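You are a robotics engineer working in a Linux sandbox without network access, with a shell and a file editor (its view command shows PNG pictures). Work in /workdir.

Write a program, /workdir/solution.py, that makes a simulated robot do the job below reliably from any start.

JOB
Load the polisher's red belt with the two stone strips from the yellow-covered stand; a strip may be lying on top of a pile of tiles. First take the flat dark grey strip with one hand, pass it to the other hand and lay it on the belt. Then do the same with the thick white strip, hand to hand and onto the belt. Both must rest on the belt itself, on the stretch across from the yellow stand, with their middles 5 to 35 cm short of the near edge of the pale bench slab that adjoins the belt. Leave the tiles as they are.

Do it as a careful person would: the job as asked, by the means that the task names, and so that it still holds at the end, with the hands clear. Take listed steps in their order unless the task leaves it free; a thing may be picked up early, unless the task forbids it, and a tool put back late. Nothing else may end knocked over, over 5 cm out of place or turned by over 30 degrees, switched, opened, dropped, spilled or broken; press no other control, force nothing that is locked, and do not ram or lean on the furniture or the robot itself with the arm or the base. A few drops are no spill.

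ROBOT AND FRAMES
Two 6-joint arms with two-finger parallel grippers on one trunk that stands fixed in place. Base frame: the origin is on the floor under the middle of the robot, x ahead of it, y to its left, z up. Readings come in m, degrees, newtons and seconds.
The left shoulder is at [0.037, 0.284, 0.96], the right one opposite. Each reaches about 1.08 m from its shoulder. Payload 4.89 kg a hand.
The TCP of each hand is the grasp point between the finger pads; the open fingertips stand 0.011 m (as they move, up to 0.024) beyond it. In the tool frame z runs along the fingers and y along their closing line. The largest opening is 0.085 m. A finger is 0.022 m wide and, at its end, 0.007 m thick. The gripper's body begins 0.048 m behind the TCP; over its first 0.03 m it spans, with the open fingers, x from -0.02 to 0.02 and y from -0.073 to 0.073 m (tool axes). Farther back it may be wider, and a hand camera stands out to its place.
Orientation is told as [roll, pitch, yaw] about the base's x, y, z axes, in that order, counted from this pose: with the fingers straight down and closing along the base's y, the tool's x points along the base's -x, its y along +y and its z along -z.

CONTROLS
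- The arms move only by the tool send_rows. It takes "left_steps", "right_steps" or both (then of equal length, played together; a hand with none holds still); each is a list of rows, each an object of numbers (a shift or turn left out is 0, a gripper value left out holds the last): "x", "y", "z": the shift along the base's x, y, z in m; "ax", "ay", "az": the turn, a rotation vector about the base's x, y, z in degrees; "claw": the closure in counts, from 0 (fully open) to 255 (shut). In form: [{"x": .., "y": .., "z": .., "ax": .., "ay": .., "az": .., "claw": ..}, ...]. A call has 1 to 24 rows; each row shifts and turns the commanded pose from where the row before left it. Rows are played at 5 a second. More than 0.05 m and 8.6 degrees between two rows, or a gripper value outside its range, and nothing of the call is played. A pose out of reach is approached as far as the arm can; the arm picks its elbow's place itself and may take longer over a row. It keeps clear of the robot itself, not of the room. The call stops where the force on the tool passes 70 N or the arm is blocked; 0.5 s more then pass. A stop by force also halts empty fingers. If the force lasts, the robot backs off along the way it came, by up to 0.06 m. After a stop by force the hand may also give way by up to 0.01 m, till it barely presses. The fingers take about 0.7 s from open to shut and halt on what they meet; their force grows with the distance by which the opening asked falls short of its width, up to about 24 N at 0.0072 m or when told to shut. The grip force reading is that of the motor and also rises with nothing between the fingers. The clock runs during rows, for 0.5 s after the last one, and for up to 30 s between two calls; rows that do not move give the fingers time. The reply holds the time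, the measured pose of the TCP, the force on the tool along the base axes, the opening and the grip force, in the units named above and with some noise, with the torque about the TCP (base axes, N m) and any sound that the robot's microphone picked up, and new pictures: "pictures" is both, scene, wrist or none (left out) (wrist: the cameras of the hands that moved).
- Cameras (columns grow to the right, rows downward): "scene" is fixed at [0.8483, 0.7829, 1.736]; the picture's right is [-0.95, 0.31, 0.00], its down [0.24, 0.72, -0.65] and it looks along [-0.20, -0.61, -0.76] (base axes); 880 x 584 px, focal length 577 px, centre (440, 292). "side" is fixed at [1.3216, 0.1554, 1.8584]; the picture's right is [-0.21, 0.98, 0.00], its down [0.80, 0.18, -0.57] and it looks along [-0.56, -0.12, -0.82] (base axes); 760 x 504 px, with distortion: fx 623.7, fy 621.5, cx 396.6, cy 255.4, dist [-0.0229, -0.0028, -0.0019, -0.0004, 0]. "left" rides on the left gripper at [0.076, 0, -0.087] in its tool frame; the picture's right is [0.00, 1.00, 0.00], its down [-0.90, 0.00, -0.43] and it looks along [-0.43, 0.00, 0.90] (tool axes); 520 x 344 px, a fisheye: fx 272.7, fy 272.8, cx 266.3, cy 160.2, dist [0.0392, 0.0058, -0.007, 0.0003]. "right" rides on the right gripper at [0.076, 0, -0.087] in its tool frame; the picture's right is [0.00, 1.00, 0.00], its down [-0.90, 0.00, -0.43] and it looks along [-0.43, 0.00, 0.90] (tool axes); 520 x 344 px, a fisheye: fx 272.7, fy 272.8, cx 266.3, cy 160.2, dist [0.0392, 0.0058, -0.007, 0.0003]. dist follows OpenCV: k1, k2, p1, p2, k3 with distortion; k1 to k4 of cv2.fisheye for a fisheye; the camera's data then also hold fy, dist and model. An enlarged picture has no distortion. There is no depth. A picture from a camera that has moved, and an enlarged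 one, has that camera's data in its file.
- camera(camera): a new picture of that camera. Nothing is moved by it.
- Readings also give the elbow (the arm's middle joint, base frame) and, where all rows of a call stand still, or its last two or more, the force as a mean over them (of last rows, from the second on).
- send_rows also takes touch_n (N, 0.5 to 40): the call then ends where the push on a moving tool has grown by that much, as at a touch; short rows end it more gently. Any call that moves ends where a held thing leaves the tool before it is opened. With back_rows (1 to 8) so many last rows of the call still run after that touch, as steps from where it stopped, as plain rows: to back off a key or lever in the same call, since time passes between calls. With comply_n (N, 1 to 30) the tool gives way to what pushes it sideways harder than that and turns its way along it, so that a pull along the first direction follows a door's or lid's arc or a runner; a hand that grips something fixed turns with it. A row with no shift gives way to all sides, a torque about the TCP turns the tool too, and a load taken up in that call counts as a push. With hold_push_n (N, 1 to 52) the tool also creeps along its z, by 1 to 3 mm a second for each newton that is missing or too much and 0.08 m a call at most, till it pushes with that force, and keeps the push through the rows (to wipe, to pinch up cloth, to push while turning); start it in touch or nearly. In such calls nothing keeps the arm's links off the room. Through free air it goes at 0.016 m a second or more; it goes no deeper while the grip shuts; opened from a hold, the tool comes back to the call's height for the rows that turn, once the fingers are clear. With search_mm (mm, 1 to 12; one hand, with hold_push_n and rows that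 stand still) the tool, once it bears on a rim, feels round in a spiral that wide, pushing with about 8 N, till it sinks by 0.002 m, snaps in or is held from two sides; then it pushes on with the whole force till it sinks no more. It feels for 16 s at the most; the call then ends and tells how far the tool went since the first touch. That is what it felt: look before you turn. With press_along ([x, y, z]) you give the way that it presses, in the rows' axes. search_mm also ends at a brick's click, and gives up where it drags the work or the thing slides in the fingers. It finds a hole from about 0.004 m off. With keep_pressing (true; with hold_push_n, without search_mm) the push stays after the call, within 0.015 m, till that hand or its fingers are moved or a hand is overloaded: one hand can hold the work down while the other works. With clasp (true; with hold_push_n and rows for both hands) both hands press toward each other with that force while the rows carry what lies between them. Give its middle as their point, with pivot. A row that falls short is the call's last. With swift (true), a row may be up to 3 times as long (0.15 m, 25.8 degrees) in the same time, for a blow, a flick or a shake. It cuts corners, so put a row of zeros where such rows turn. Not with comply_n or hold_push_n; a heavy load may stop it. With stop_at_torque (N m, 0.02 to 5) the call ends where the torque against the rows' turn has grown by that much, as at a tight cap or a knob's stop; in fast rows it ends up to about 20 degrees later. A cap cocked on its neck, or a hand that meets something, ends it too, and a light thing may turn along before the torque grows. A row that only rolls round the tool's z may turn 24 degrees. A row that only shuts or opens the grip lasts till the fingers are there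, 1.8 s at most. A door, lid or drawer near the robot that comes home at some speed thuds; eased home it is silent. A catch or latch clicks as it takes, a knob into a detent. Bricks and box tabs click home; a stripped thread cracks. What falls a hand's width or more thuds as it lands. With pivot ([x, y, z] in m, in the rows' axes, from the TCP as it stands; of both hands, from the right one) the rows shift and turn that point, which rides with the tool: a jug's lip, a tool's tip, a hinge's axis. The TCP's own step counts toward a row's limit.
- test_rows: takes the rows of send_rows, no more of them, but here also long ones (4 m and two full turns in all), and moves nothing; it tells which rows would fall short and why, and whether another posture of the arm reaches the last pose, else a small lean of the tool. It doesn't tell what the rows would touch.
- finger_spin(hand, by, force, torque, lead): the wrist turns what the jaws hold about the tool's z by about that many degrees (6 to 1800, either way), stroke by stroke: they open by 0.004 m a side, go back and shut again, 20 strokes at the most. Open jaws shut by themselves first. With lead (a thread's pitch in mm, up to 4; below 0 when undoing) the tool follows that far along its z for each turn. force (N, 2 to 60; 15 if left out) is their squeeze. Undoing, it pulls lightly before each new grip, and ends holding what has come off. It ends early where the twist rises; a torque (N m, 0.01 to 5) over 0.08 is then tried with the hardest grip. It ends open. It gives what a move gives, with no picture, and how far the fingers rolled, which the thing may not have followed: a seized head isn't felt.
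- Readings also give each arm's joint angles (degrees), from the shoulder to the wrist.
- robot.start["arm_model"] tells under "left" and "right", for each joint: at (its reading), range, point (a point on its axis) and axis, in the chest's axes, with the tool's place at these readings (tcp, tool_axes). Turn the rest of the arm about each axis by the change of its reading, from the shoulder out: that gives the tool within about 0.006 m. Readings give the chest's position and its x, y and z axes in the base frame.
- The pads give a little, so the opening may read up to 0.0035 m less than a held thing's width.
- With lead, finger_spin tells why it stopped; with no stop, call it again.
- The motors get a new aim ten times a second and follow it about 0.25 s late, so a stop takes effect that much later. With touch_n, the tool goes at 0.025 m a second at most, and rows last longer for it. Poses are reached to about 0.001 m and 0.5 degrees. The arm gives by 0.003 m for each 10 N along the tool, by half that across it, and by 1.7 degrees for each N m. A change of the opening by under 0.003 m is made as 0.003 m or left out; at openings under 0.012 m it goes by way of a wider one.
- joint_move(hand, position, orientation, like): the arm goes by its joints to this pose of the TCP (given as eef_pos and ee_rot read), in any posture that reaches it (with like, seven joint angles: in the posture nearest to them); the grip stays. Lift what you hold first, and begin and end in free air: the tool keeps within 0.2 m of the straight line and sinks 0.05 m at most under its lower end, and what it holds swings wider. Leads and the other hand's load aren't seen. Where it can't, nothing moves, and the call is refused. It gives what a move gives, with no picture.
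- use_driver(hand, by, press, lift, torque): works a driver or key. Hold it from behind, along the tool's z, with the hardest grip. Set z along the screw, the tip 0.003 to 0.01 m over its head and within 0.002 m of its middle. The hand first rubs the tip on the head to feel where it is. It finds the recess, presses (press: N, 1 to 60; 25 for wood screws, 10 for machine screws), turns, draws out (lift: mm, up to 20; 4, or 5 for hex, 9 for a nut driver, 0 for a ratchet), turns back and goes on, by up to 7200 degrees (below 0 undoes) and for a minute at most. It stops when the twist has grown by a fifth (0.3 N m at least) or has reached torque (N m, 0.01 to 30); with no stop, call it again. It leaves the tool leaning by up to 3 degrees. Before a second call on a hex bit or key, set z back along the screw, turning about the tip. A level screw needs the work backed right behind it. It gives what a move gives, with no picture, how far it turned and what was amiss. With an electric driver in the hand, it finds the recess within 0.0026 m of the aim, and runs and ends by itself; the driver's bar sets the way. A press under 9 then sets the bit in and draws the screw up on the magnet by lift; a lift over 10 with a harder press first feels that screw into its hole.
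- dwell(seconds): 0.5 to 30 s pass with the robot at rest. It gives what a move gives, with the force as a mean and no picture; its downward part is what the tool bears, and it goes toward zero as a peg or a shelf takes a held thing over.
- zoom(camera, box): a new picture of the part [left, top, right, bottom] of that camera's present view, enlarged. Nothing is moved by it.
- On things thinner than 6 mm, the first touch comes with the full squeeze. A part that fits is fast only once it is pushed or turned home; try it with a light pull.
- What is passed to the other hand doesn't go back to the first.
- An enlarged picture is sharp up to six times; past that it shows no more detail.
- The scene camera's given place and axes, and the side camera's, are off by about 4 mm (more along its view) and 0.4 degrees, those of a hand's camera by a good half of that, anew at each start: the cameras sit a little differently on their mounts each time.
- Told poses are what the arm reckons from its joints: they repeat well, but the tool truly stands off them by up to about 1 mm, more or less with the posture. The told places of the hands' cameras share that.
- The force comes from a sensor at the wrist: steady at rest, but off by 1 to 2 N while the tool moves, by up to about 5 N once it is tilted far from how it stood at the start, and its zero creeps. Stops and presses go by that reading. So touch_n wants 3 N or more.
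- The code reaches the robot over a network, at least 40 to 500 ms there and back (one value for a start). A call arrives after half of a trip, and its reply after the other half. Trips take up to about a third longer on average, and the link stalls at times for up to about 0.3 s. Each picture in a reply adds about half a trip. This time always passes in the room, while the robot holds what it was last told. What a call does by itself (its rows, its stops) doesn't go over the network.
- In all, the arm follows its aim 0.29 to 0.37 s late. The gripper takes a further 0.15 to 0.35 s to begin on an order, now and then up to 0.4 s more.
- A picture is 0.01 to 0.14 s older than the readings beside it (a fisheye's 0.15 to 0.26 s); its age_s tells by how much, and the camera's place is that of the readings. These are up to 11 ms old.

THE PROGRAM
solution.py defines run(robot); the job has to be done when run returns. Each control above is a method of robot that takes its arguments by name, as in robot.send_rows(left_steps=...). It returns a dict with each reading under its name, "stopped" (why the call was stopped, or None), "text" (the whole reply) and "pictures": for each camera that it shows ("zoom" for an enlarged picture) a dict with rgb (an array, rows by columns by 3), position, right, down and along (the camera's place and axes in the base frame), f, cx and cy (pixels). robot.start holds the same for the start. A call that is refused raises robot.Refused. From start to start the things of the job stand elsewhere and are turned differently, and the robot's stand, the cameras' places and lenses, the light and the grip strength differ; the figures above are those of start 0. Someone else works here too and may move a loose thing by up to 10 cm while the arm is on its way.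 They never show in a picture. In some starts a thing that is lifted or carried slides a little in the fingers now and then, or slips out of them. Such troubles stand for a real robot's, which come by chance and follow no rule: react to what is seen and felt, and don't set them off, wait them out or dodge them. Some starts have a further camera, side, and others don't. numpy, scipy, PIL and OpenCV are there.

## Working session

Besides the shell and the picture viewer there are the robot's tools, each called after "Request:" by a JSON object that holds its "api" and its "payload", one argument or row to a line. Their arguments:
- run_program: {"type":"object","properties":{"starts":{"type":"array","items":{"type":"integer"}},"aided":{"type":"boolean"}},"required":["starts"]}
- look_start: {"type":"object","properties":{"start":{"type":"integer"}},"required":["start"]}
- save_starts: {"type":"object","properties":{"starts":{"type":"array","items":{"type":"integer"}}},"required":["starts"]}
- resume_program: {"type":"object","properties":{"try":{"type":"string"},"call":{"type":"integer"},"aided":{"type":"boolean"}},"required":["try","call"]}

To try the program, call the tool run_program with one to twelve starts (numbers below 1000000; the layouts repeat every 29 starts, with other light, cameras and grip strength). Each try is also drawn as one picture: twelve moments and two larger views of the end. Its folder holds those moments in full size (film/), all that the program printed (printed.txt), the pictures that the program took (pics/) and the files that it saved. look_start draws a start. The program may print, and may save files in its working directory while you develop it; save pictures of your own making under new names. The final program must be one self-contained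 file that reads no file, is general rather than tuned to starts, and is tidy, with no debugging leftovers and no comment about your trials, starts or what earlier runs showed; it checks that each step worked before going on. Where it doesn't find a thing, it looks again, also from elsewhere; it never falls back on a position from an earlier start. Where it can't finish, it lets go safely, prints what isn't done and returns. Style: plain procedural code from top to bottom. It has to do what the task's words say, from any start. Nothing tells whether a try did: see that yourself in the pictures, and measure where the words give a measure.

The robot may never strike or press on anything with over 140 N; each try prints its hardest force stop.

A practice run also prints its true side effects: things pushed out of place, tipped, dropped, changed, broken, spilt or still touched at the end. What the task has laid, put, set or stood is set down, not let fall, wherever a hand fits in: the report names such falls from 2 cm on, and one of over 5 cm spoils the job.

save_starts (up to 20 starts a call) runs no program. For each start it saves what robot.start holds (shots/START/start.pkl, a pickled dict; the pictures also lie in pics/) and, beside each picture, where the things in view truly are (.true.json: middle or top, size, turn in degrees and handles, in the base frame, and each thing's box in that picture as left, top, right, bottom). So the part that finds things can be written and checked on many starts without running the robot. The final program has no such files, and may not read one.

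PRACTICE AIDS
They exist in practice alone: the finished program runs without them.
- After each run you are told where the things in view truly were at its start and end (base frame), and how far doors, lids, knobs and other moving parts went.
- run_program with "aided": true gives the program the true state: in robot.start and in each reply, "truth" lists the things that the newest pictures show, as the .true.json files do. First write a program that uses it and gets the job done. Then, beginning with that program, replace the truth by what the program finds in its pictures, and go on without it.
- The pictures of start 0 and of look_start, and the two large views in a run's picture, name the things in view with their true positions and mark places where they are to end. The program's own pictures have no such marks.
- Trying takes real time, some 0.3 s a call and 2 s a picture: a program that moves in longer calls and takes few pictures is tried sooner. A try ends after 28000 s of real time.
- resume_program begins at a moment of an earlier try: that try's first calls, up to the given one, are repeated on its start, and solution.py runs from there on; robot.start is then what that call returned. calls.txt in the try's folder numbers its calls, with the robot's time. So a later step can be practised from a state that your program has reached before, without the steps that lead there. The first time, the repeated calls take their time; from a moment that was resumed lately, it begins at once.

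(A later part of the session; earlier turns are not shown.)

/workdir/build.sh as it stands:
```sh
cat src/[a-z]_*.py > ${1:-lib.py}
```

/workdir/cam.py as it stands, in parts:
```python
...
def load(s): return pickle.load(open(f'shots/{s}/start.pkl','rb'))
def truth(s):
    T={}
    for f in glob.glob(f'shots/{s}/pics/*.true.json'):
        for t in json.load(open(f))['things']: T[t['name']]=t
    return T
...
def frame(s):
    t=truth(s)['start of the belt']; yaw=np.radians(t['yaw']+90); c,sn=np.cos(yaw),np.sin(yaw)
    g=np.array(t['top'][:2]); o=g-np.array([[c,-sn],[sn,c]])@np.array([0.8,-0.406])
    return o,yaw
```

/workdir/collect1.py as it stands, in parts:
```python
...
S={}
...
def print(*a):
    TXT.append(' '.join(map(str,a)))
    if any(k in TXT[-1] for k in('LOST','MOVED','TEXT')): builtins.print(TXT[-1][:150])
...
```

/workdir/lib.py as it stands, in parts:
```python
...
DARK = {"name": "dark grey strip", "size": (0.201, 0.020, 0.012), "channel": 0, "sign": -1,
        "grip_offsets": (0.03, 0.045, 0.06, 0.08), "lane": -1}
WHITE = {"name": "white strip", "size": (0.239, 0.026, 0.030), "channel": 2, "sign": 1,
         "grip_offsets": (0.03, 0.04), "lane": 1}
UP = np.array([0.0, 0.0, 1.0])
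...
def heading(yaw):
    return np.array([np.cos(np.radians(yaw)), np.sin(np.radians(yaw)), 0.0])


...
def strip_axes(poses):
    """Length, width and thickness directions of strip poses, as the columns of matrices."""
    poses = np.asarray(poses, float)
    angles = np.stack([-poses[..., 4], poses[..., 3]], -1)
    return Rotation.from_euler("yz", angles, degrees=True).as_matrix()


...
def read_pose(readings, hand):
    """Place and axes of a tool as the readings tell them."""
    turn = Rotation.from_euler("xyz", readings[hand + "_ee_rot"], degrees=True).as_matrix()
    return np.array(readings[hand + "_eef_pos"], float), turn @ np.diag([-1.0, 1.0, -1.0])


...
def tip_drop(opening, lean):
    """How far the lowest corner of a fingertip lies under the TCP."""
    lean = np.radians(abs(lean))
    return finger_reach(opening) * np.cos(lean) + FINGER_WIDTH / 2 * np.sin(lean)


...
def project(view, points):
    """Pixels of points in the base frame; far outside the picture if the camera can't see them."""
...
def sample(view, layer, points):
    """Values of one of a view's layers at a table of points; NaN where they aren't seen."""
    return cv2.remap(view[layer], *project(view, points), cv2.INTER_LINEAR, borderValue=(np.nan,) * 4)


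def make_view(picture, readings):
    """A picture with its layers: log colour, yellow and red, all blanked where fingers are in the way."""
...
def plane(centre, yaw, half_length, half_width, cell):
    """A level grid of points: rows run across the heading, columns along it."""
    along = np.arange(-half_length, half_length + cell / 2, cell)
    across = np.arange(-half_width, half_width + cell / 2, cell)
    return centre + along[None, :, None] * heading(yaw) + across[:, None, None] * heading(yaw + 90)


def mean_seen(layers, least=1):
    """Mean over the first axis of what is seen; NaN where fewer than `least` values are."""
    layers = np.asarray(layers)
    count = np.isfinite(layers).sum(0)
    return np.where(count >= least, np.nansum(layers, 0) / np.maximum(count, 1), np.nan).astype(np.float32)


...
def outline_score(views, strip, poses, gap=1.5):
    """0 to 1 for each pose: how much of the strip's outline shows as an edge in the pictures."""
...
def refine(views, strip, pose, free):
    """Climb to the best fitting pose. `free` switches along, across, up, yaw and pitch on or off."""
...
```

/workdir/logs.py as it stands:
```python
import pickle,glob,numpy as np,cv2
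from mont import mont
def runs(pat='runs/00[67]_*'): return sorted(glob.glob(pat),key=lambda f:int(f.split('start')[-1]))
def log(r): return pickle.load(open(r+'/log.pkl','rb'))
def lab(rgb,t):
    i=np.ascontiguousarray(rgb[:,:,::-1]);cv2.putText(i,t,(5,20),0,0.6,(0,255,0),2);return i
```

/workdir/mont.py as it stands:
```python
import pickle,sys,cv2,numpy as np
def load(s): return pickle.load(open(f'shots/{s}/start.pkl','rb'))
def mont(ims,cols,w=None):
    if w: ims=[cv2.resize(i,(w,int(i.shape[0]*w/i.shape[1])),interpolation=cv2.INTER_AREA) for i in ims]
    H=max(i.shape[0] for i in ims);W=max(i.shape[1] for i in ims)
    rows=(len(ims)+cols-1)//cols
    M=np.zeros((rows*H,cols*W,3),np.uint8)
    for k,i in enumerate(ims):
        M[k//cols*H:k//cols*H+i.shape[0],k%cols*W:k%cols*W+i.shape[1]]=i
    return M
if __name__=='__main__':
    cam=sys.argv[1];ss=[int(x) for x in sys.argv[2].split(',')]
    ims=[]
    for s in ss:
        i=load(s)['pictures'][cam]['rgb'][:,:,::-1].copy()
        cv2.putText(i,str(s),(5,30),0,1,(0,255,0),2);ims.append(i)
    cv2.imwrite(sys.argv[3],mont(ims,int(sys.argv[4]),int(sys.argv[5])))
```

View /workdir/v/m1.png

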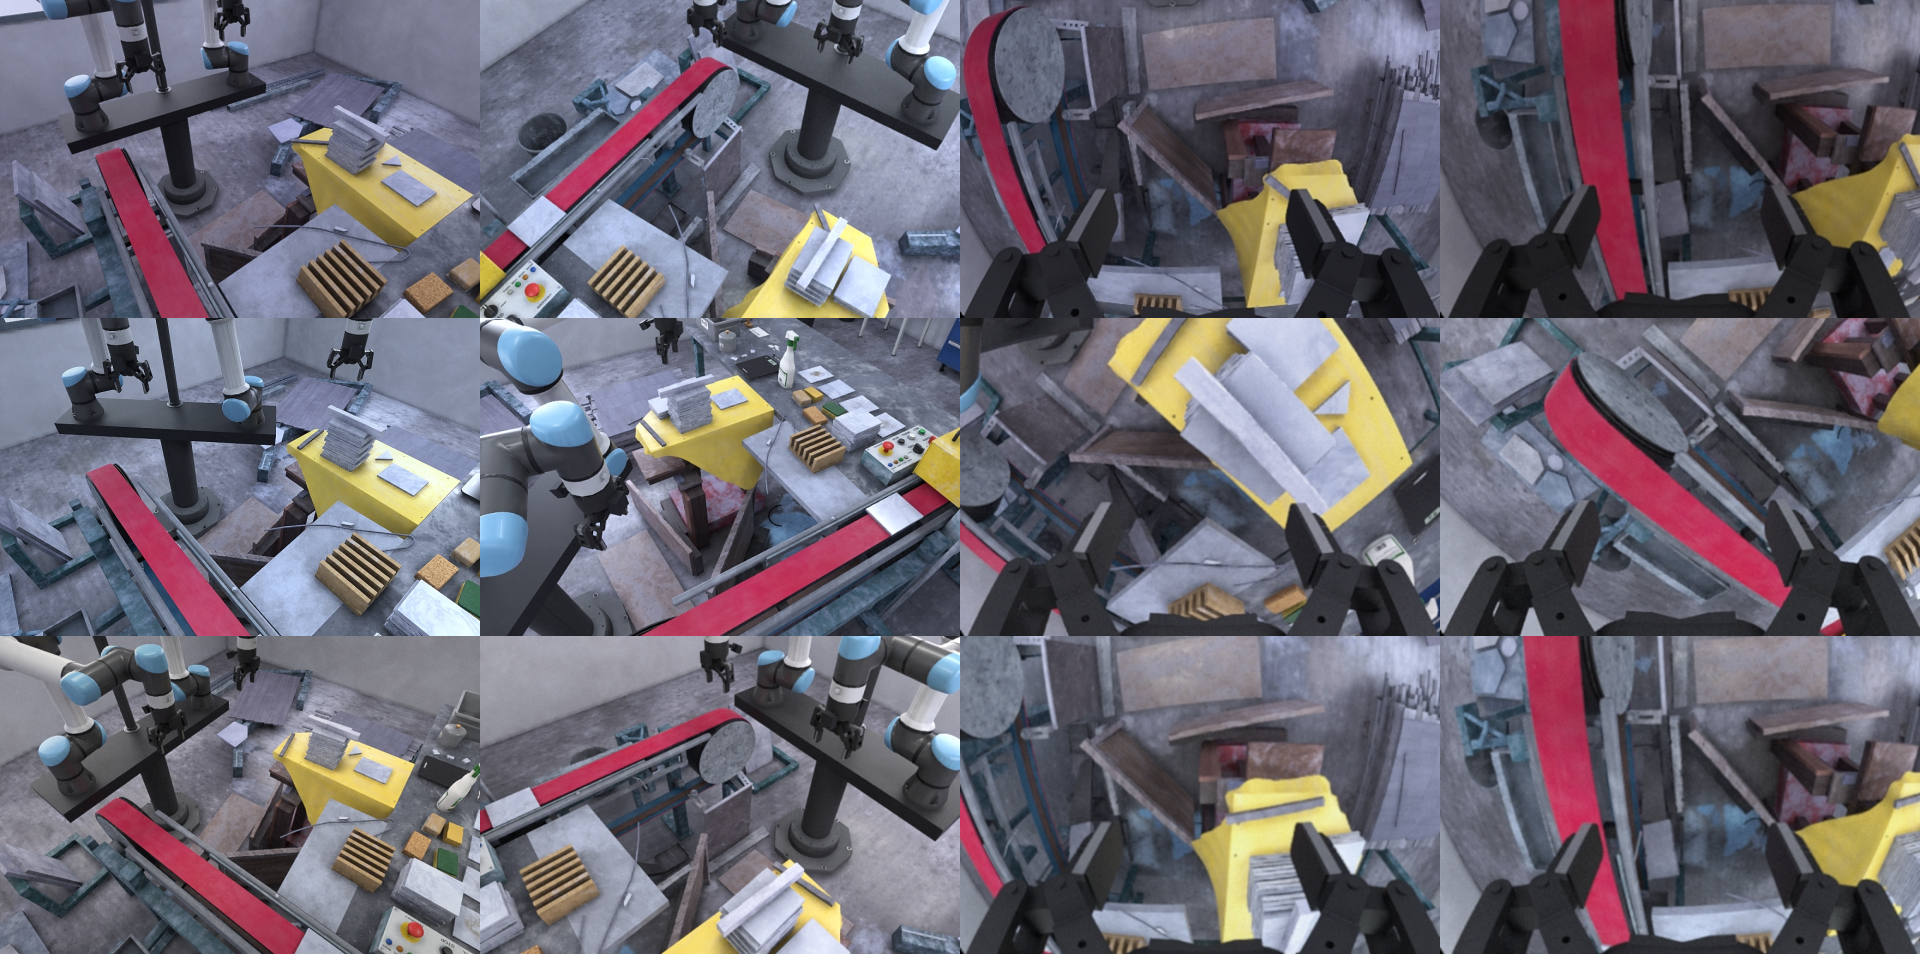

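```bash
cd /workdir; cat > src/c_room.py <<'E'


# ---------------------------------------------------------------- finding the belt, the slab and the stand

def best_level(views, layer, centre, radius, levels):
    """The height at which the patches of a colour cover each other best in the pictures."""
    def agreement(level):
        grid = plane(np.array([*centre[:2], level]), 0, radius, radius, radius / 100)
        layers = np.array([sample(view, layer, grid) for view in views])
        count, total = np.isfinite(layers).sum(0), np.nansum(layers, 0)
        return (total ** 2 - np.nansum(layers ** 2, 0)).sum() / ((total * (count - 1)).sum() + 1)
    return float(max(levels, key=agreement))


def patches(views, layer, centre, radius):
    """Connected patches of a colour at the height of `centre`, as tables of points, largest first."""
    grid = plane(centre, 0, radius, radius, 0.01)
    covered = mean_seen([sample(view, layer, grid) for view in views], least=2) > 0.6
    labels, count = ndimage.label(ndimage.binary_closing(covered, iterations=2))
    return sorted((grid[labels == n + 1] for n in range(count)), key=len, reverse=True)


def long_axis(points):
    """Heading of the length of a patch, pointing away from the robot."""
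    middle = points.mean(0)
    axis = np.linalg.svd(points - middle, full_matrices=False)[2][0]
    axis *= np.sign(axis[:2] @ middle[:2])
    return np.degrees(np.arctan2(axis[1], axis[0]))


def rough_layout(views):
    """Patches of the belt and of the stand, or None."""
    ahead = np.array([0.6, 0.0, 0.0])
    centre = ahead + UP * best_level(views, "red", ahead, 1.2, np.arange(0.6, 1.05, 0.01))
    belts = [patch for patch in patches(views, "red", centre, 1.2) if len(patch) > 200]
    if not belts:
        return None
    across = heading(long_axis(belts[0]) + 90)
    stands = [patch for patch in patches(views, "yellow", centre, 1.2)
              if len(patch) > 200 and abs((patch.mean(0) - belts[0].mean(0)) @ across) > 0.3]
    return (belts[0], stands[0]) if stands else None
E
sh build.sh; cat > t2.py <<'E'
from lib import *
import cam,time
for s in range(40):
    d=cam.load(s);o,yaw=cam.frame(s);yaw=np.degrees(yaw);U=heading(yaw);V=heading(yaw+90);O=np.r_[o,0]
    out=[]
    for cams in (('scene','left','right'),('scene','side','left','right')):
        t=time.time();views=[make_view(d['pictures'][c],d) for c in cams if c in d['pictures']]
        r=rough_layout(views)
        if r is None: out.append('NONE');continue
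        b,st=r;bu=(b-O)@U;su=(st-O)@U;sv=(st-O)@V
        out.append('z%.2f n%4d u%.2f-%.2f v%.3f yaw%5.1f | n%4d u%.2f-%.2f v%.2f-%.2f'%(b[0,2],len(b),bu.min(),bu.max(),((b-O)@V).mean(),long_axis(b)-yaw,len(st),su.min(),su.max(),sv.min(),sv.max()))
    print(s,'  ||  '.join(out),'%.1f'%(time.time()-t))
E
python t2.py
```

```text
0 z0.83 n 600 u0.36-0.97 v-0.415 yaw  0.2 | n 333 u0.61-0.83 v0.21-0.56  ||  z0.83 n 873 u0.31-1.17 v-0.414 yaw  0.0 | n 447 u0.65-1.04 v0.27-0.56 0.3
1 z0.82 n 642 u0.37-1.00 v-0.419 yaw -0.3 | n 408 u0.61-1.00 v0.23-0.56  ||  z0.82 n 930 u0.29-1.17 v-0.421 yaw -0.8 | n 292 u0.63-0.80 v0.32-0.57 0.3
2 z0.82 n 579 u0.31-0.89 v-0.416 yaw  0.6 | n 337 u0.61-0.92 v0.23-0.43  ||  z0.82 n 894 u0.29-1.17 v-0.419 yaw -0.1 | n 655 u0.65-1.14 v0.24-0.56 0.3
3 z0.83 n 601 u0.34-0.98 v-0.413 yaw  0.7 | n 312 u0.67-0.93 v0.18-0.39  ||  z0.83 n 815 u0.28-1.12 v-0.413 yaw -0.1 | n 468 u0.66-1.13 v0.22-0.53 0.3
4 z0.82 n 590 u0.36-0.99 v-0.413 yaw  0.5 | n 586 u0.61-0.97 v0.11-0.52  ||  z0.82 n 888 u0.28-1.17 v-0.417 yaw -0.4 | n 621 u0.65-1.23 v0.23-0.53 0.3
5 z0.82 n 676 u0.36-1.02 v-0.417 yaw -0.3 | n 398 u0.61-1.01 v0.23-0.57  ||  z0.82 n 818 u0.29-1.07 v-0.420 yaw -0.7 | n 594 u0.66-1.14 v0.26-0.57 0.3
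6 z0.82 n 637 u0.36-1.00 v-0.415 yaw  0.0 | n 403 u0.61-0.99 v0.23-0.42  ||  z0.82 n 761 u0.31-1.08 v-0.415 yaw  0.1 | n1208 u0.66-1.25 v0.18-0.60 0.3
7 z0.83 n 669 u0.33-1.01 v-0.415 yaw  0.1 | n 499 u0.61-0.99 v0.20-0.49  ||  z0.83 n 813 u0.32-1.16 v-0.414 yaw  0.4 | n1463 u0.64-1.22 v0.08-0.60 0.2
8 z0.83 n 670 u0.27-1.07 v-0.410 yaw -1.2 | n 284 u0.62-0.95 v0.20-0.37  ||  z0.83 n 872 u0.28-1.17 v-0.413 yaw -0.1 | n 570 u0.65-1.17 v0.23-0.55 0.3
9 z0.82 n 680 u0.30-1.00 v-0.415 yaw  0.2 | n 455 u0.60-0.92 v0.20-0.55  ||  z0.82 n 829 u0.30-1.16 v-0.414 yaw  0.3 | n 759 u0.66-1.10 v0.22-0.61 0.3
10 z0.83 n 574 u0.30-0.96 v-0.414 yaw  0.5 | n 574 u0.60-0.99 v0.20-0.50  ||  z0.82 n 829 u0.28-1.14 v-0.414 yaw  0.1 | n 801 u0.66-1.24 v0.23-0.56 0.3
11 z0.83 n 544 u0.35-0.94 v-0.418 yaw -0.1 | n 300 u0.65-0.95 v0.22-0.43  ||  z0.83 n 920 u0.27-1.16 v-0.421 yaw -0.3 | n 470 u0.64-1.04 v0.27-0.56 0.3
12 z0.84 n 369 u0.30-0.68 v-0.405 yaw -0.8 | n 478 u0.62-1.02 v0.23-0.54  ||  z0.82 n 787 u0.28-1.08 v-0.415 yaw  0.2 | n 516 u0.65-1.08 v0.24-0.59 0.3
13 z0.83 n 575 u0.37-0.97 v-0.413 yaw  1.0 | n 422 u0.61-0.91 v0.14-0.45  ||  z0.83 n 875 u0.29-1.16 v-0.415 yaw -0.0 | n 526 u0.63-1.15 v0.22-0.52 0.3
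14 z0.82 n 284 u0.38-0.69 v-0.419 yaw  2.0 | n 396 u0.61-0.81 v0.24-0.56  ||  z0.83 n 896 u0.28-1.17 v-0.414 yaw -0.2 | n 768 u0.64-1.23 v0.24-0.53 0.3
15 z0.83 n 640 u0.29-0.95 v-0.414 yaw  0.1 | n 568 u0.59-0.94 v0.19-0.51  ||  z0.82 n 853 u0.28-1.16 v-0.414 yaw  0.2 | n 720 u0.65-1.24 v0.23-0.56 0.3
16 NONE  ||  z0.83 n 802 u0.31-1.15 v-0.412 yaw  0.4 | n1339 u0.64-1.22 v0.09-0.61 0.3
17 z0.82 n 673 u0.32-0.98 v-0.418 yaw -0.5 | n 351 u0.61-0.98 v0.22-0.55  ||  z0.83 n 812 u0.31-1.15 v-0.414 yaw  0.3 | n 539 u0.66-1.11 v0.23-0.54 0.3
18 z0.82 n 710 u0.35-1.04 v-0.419 yaw -0.5 | n 444 u0.62-0.87 v0.24-0.56  ||  z0.83 n 830 u0.30-1.15 v-0.408 yaw -0.7 | n 586 u0.66-1.25 v0.24-0.56 0.3
19 z0.83 n 538 u0.48-1.03 v-0.415 yaw  0.0 | n 618 u0.66-1.05 v0.12-0.51  ||  z0.83 n 769 u0.30-1.07 v-0.415 yaw  0.2 | n1267 u0.67-1.25 v0.18-0.61 0.3
20 z0.83 n 553 u0.32-0.92 v-0.413 yaw  1.0 | n 518 u0.60-0.93 v0.19-0.51  ||  z0.83 n 873 u0.30-1.17 v-0.415 yaw -0.2 | n 509 u0.65-1.08 v0.21-0.55 0.3
21 z0.83 n 536 u0.37-0.94 v-0.415 yaw  0.3 | n 347 u0.62-0.91 v0.19-0.41  ||  z0.83 n 861 u0.30-1.16 v-0.414 yaw  0.0 | n 451 u0.65-1.09 v0.23-0.56 0.3
22 z0.83 n 657 u0.30-0.96 v-0.414 yaw  0.0 | n 534 u0.61-1.03 v0.23-0.54  ||  z0.83 n 902 u0.28-1.17 v-0.414 yaw  0.0 | n 665 u0.65-1.14 v0.23-0.52 0.3
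23 z0.82 n 655 u0.29-0.96 v-0.414 yaw  0.1 | n 426 u0.61-0.96 v0.22-0.56  ||  z0.82 n 836 u0.28-1.14 v-0.414 yaw  0.2 | n 579 u0.65-1.13 v0.24-0.54 0.3
24 z0.83 n 638 u0.29-0.95 v-0.414 yaw  0.3 | n 504 u0.61-0.94 v0.19-0.51  ||  z0.83 n 819 u0.29-1.14 v-0.414 yaw  0.2 | n1454 u0.64-1.23 v0.10-0.60 0.3
25 z0.83 n 575 u0.43-1.01 v-0.415 yaw  0.2 | n 552 u0.64-0.94 v0.06-0.53  ||  z0.83 n 795 u0.31-1.13 v-0.414 yaw  0.4 | n1556 u0.64-1.23 v0.12-0.61 0.3
26 z0.82 n 613 u0.37-1.02 v-0.414 yaw  0.1 | n 581 u0.62-1.03 v0.19-0.50  ||  z0.82 n 836 u0.29-1.14 v-0.415 yaw  0.3 | n 559 u0.65-1.06 v0.22-0.56 0.3
27 z0.82 n 681 u0.30-0.99 v-0.421 yaw -0.4 | n 388 u0.60-0.90 v0.22-0.46  ||  z0.82 n 793 u0.29-1.09 v-0.416 yaw -0.1 | n1565 u0.66-1.25 v0.14-0.62 0.3
28 z0.82 n 669 u0.30-0.99 v-0.414 yaw  0.4 | n 555 u0.60-0.95 v0.20-0.53  ||  z0.83 n 762 u0.30-1.08 v-0.414 yaw  0.1 | n1271 u0.68-1.24 v0.16-0.59 0.3
29 z0.82 n 663 u0.36-1.04 v-0.415 yaw  0.1 | n 536 u0.61-1.06 v0.23-0.50  ||  z0.82 n 824 u0.29-1.09 v-0.418 yaw -0.3 | n 565 u0.65-1.12 v0.25-0.55 0.3
30 z0.83 n 588 u0.31-0.94 v-0.408 yaw -0.6 | n 527 u0.61-1.05 v0.19-0.47  ||  z0.84 n 907 u0.29-1.17 v-0.410 yaw -0.3 | n 600 u0.66-1.18 v0.22-0.55 0.3
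31 z0.82 n 589 u0.38-0.98 v-0.419 yaw  1.6 | n 330 u0.64-0.93 v0.22-0.41  ||  z0.82 n 819 u0.30-1.09 v-0.421 yaw -0.2 | n 666 u0.67-1.13 v0.25-0.63 0.3
32 z0.83 n 632 u0.30-0.92 v-0.413 yaw -0.1 | n 428 u0.60-0.92 v0.19-0.45  ||  z0.83 n 872 u0.28-1.17 v-0.414 yaw -0.2 | n 444 u0.65-0.92 v0.21-0.53 0.3
33 z0.83 n 576 u0.37-0.97 v-0.406 yaw  1.3 | n 619 u0.60-1.00 v0.17-0.55  ||  z0.83 n 867 u0.30-1.16 v-0.405 yaw  0.1 | n 788 u0.63-1.14 v0.21-0.55 0.3
34 z0.84 n 564 u0.35-0.98 v-0.404 yaw -0.2 | n 251 u0.66-0.82 v0.23-0.54  ||  z0.83 n 778 u0.31-1.12 v-0.416 yaw  0.1 | n 696 u0.66-1.24 v0.23-0.55 0.3
35 z0.83 n 554 u0.50-1.06 v-0.415 yaw  0.1 | n 726 u0.65-1.06 v0.00-0.45  ||  z0.83 n 856 u0.30-1.16 v-0.415 yaw -0.1 | n 366 u0.65-1.07 v0.21-0.49 0.3
36 z0.82 n 627 u0.26-0.99 v-0.410 yaw -0.5 | n 516 u0.61-0.84 v0.19-0.56  ||  z0.82 n 835 u0.27-1.12 v-0.413 yaw -0.4 | n 516 u0.64-0.96 v0.23-0.56 0.3
37 z0.82 n 522 u0.26-0.85 v-0.423 yaw -1.9 | n 557 u0.61-0.97 v0.15-0.49  ||  z0.83 n 838 u0.27-1.17 v-0.416 yaw -0.1 | n1411 u0.64-1.22 v0.13-0.59 0.3
38 z0.83 n 628 u0.29-0.93 v-0.415 yaw  0.0 | n 520 u0.60-0.97 v0.17-0.47  ||  z0.83 n 879 u0.29-1.17 v-0.414 yaw  0.1 | n 686 u0.64-1.23 v0.21-0.56 0.3
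39 z0.83 n 587 u0.32-0.90 v-0.406 yaw -0.2 | n 401 u0.60-0.92 v0.20-0.44  ||  z0.83 n 878 u0.29-1.16 v-0.408 yaw  0.2 | n1514 u0.64-1.23 v0.11-0.62 0.3
```

```bash
cd /workdir; cat > t3.py <<'E'
from logs import *
from lib import *
import cam
ims=[]
for r in ['runs/006_start3','runs/007_start9','runs/007_start16','runs/007_start18']:
    s=int(r.split('start')[-1]);o,yaw=cam.frame(s);yaw=np.degrees(yaw);U=heading(yaw);V=heading(yaw+90);O=np.r_[o,0]
    L=log(r);S=[e for e in L if e['tag']=='survey']
    views=[make_view(e['pics']['right'],e['read']) for e in S]
    c=O+0.8*U-0.406*V
    z=best_level(views,'red',c,0.25,np.arange(0.78,0.88,0.002))
    print(s,z,cam.truth(s)['start of the belt'])
    g=plane(c+UP*0.83,yaw,0.1,0.1,0.001)
    for v in views:
        p=np.nanmean(sample(v,'red',g),1);i=np.where(p>0.5)[0];print('   ',-0.506+i.min()*0.001,-0.506+i.max()*0.001)
    g=plane(O+0.95*U-0.15*V+UP*0.8,yaw,0.4,0.4,0.002)
    for v in views: ims.append(np.nan_to_num(np.exp(sample(v,'colour',g))-12).clip(0,255).astype(np.uint8)[:,:,::-1])
cv2.imwrite('v/m1.png',mont(ims,4,400))
E
python t3.py 2>/dev/null
```

```text
3 0.8220000000000001 {'name': 'start of the belt', 'top': [0.85, -0.406, 0.83], 'size': [0.13, 0.34], 'yaw': -90.0}
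    -0.46900000000000003 -0.368
    -0.466 -0.365
    -0.46900000000000003 -0.37
    -0.466 -0.366
9 0.8300000000000001 {'name': 'start of the belt', 'top': [0.85, -0.456, 0.83], 'size': [0.13, 0.34], 'yaw': -90.0}
    -0.46900000000000003 -0.366
    -0.467 -0.366
    -0.466 -0.365
    -0.467 -0.365
16 0.8280000000000001 {'name': 'start of the belt', 'top': [0.853, 0.208, 0.83], 'size': [0.13, 0.34], 'yaw': -45.0}
    -0.46900000000000003 -0.368
    -0.468 -0.368
    -0.467 -0.368
    -0.468 -0.368
18 0.8180000000000001 {'name': 'start of the belt', 'top': [0.8, -0.456, 0.83], 'size': [0.13, 0.34], 'yaw': -90.0}
    -0.467 -0.368
    -0.46 -0.36
    -0.467 -0.368
    -0.463 -0.363
```

View /workdir/v/m1.png

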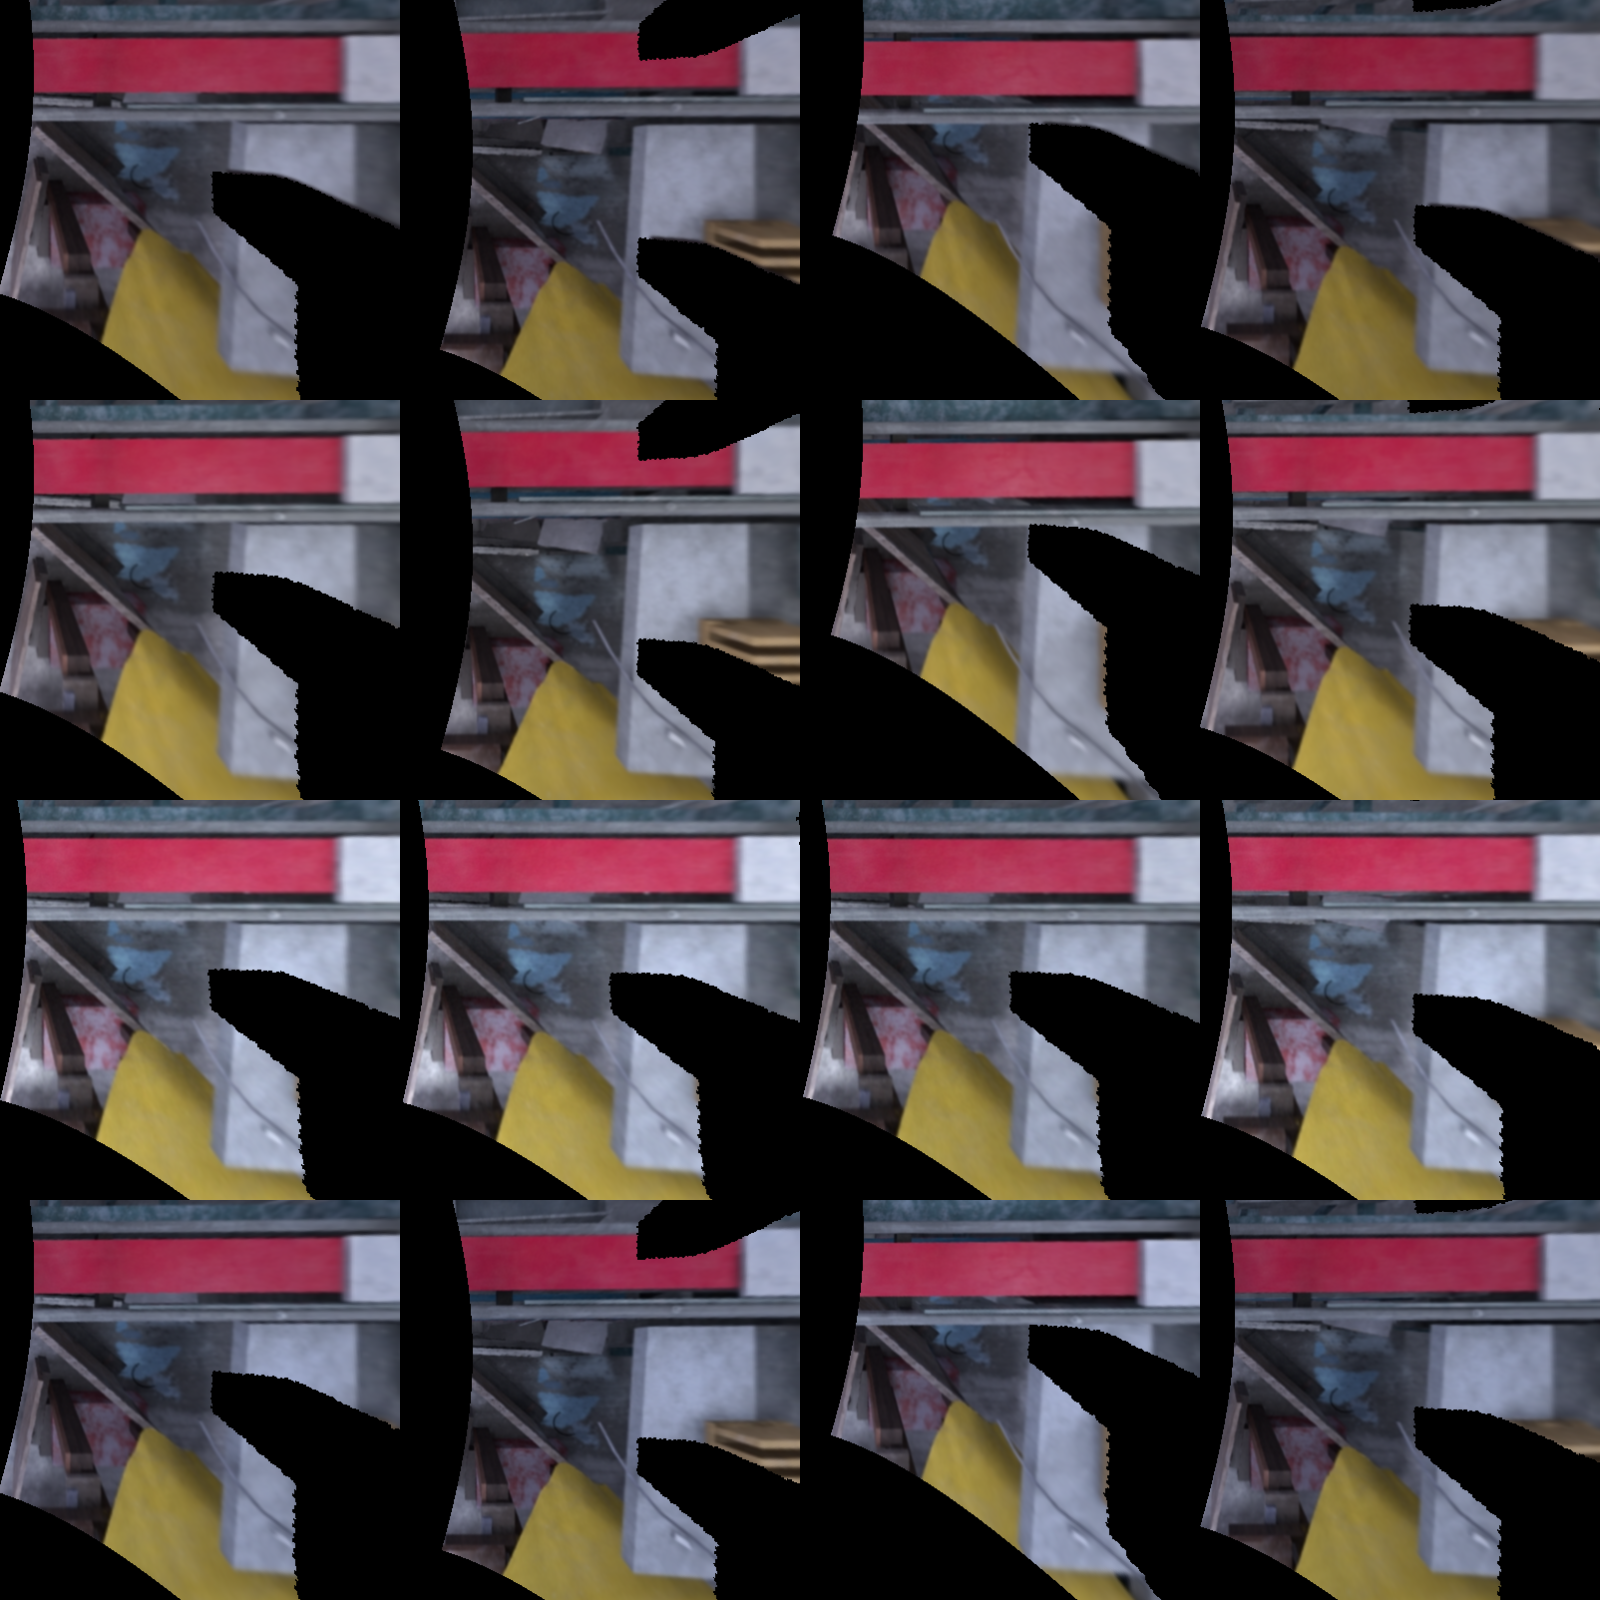

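```bash
cd /workdir; cat > t4.py <<'E'
from logs import *
from lib import *
import time
np.set_printoptions(precision=3,suppress=True,linewidth=200)
def hp(read,hand):
    p,a=read_pose(read,hand);return np.r_[p,np.degrees(np.arctan2(-a[0,1],a[1,1])),np.degrees(np.arcsin(-a[2,0]))]
def sweep(views,strip,pose,ranges,gap):
    pattern=np.array(list(itertools.product(*ranges)),float)
    poses=pose+np.hstack([pattern[:,:3]@strip_axes(pose).T,pattern[:,3:]])
    sc=outline_score(views,strip,poses,gap);return poses[np.argmax(sc)],sc
ims=[]
for r in runs():
    L=log(r);S=[e for e in L if e['tag']=='ho_right']
    for k,(strip,n) in enumerate(((DARK,'broken stone strip'),(WHITE,'stone strip'))):
        E=S[3*k:3*k+3];views=[make_view(e['pics']['right'],e['read']) for e in E]
        g=hp(E[-1]['read'],'left');w,h=strip['size'][1:]
        p0=np.r_[g[:3]+0.03*heading(g[3])+UP*(h/2-tip_drop(w,g[4])-0.002),g[3],0]
        t=[t for e in E for t in e['truth'] if t['name']==n][-1]
        t0=time.time()
        p,sc=sweep(views,strip,p0,(np.arange(-0.024,0.025,0.006),[0],np.arange(-0.024,0.0101,0.002),[0],np.arange(-20,6,1.5)),3.5)
        p,s=refine(views,strip,p,(1,1,1,0,1))
        d=(p[:3]-t['centre'])@strip_axes(p0)*1000;d0=(np.array(t['centre'])-p0[:3])@strip_axes(p0)*1000
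        print(r[-7:],n[:5],'true',d0.round(0),'tilt',t['tilt'],'| err',d.round(1),'pitch %.1f'%p[4],'score %.2f med %.2f'%(s,np.median(sc)),'%.1f'%(time.time()-t0))
        if r[-2:] in('t3','12') :
            for v in views:
                im=np.ascontiguousarray(v['rgb'][:,:,::-1]);half=np.array(strip['size'])/2
                P=p[:3]+np.array(list(itertools.product((-1,1),repeat=3)))*half@strip_axes(p).T
                for c,rw in zip(*project(v,P)): cv2.circle(im,(int(c),int(rw)),2,(0,255,0),-1)
                ims.append(im)
cv2.imwrite('v/m1.png',mont(ims,3))
E
python t4.py
```

```text
_start1 broke true [ 1. -1. -0.] tilt 0 | err [-8.9  0.3 -0.4] pitch 1.5 score 0.46 med 0.39 0.2
_start1 stone true [ 0. -0.  0.] tilt 1 | err [ -0.3  -0.9 -14.7] pitch 8.0 score 0.45 med 0.36 0.1
_start2 broke true [-1.  0. -0.] tilt 0 | err [-8.1  2.   1.5] pitch 1.5 score 0.39 med 0.33 0.1
_start2 stone true [-1. -0. -0.] tilt 0 | err [ 23.1   3.1 -10.6] pitch 8.0 score 0.39 med 0.28 0.1
_start3 broke true [-1.  0. -1.] tilt 3 | err [-6.8  2.9 -4.7] pitch 1.8 score 0.43 med 0.34 0.1
_start3 stone true [-0.  0.  0.] tilt 1 | err [ 20.1   3.9 -15. ] pitch 8.2 score 0.40 med 0.28 0.1
_start5 broke true [ 1. -0.  0.] tilt 0 | err [-0.7  0.5 -0.1] pitch 0.5 score 0.49 med 0.41 0.1
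_start5 stone true [-0.  0.  0.] tilt 0 | err [ 0.2  0.5 -1.4] pitch 0.2 score 0.45 med 0.34 0.1
_start6 broke true [-0. -0. -4.] tilt 4 | err [ 10.2   2.2 -15.5] pitch 4.5 score 0.40 med 0.37 0.1
_start6 stone true [ 1. -1. -2.] tilt 2 | err [ -7.2   4.2 -24.2] pitch 6.0 score 0.42 med 0.31 0.1
_start7 broke true [ 1. -0. -1.] tilt 0 | err [ 1.8  0.2 -1.8] pitch 0.5 score 0.51 med 0.41 0.1
_start7 stone true [-0. -0. -0.] tilt 1 | err [  0.1  -0.4 -16.6] pitch 7.5 score 0.44 med 0.36 0.1
_start8 broke true [ 0.  0. -5.] tilt 7 | err [ 21.8   1.7 -16.3] pitch 3.0 score 0.42 med 0.39 0.1
_start8 stone true [-0. -1. -1.] tilt 2 | err [ -2.5   1.3 -16.3] pitch 5.0 score 0.45 med 0.38 0.1
_start9 broke true [-1. -1. -0.] tilt 0 | err [ 4.9  1.  -0.7] pitch 0.0 score 0.44 med 0.38 0.1
_start9 stone true [ 1. -0.  1.] tilt 0 | err [ 1.6  1.9 -3.1] pitch -1.2 score 0.44 med 0.32 0.1
start10 broke true [-0. -0. -0.] tilt 0 | err [-6.   2.8  0.4] pitch 1.2 score 0.39 med 0.32 0.1
start10 stone true [-0.  0.  1.] tilt 0 | err [-2.6  3.8 -4.1] pitch -1.2 score 0.45 med 0.28 0.1
start11 broke true [-1.  0.  0.] tilt 1 | err [-1.3 -0.2 -2.3] pitch 0.0 score 0.48 med 0.40 0.1
start11 stone true [-0. -0. -4.] tilt 4 | err [ -4.    0.6 -16.4] pitch 4.2 score 0.45 med 0.38 0.1
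start12 broke true [ 1. -0.  1.] tilt 1 | err [-7.2  1.6 -4.8] pitch -0.5 score 0.43 med 0.39 0.1
start12 stone true [ 1. -1. -8.] tilt 8 | err [ -5.7  -0.4 -20. ] pitch 2.0 score 0.48 med 0.39 0.1
start13 broke true [ 1. -0.  0.] tilt 0 | err [-0.1 -0.7 -2.1] pitch 0.5 score 0.48 med 0.41 0.1
start13 stone true [-1. -0.  1.] tilt 0 | err [ -0.8  -0.2 -16.4] pitch 7.5 score 0.45 med 0.35 0.1
start14 broke true [ 1. -0.  0.] tilt 0 | err [-2.8  2.5 -5.6] pitch 4.8 score 0.41 med 0.37 0.1
start14 stone true [0. 0. 1.] tilt 0 | err [  1.8   0.1 -18.6] pitch 7.8 score 0.43 med 0.34 0.1
start15 broke true [ 1. -1.  0.] tilt 0 | err [-0.1 -1.2 -1.1] pitch -1.0 score 0.43 med 0.38 0.1
start15 stone true [-0.  0.  0.] tilt 0 | err [ -5.    2.6 -21.5] pitch 6.8 score 0.41 med 0.33 0.1
start16 broke true [-1.  0. -0.] tilt 0 | err [13.5  3.6 -6.7] pitch -5.5 score 0.44 med 0.37 0.1
start16 stone true [1. 0. 1.] tilt 0 | err [-0.1  0.9 -5.4] pitch -0.5 score 0.57 med 0.41 0.1
start17 broke true [-0. -1. -0.] tilt 0 | err [2.6 0.3 4.1] pitch -1.0 score 0.45 med 0.38 0.1
start17 stone true [1. 0. 1.] tilt 0 | err [ 1.8 -0.6  2.9] pitch 0.5 score 0.45 med 0.33 0.1
start18 broke true [-0.  0. -2.] tilt 2 | err [ -0.6   1.5 -16.1] pitch 8.8 score 0.42 med 0.39 0.1
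start18 stone true [-0.  0. -3.] tilt 3 | err [ -5.9   1.8 -18.1] pitch 5.2 score 0.45 med 0.36 0.1
start19 broke true [-0.  0. -0.] tilt 0 | err [-0.2 -1.5 -4.8] pitch 0.5 score 0.46 med 0.40 0.1
start19 stone true [-1. -0.  1.] tilt 0 | err [ -3.8   1.9 -20.2] pitch 6.2 score 0.45 med 0.35 0.1
```

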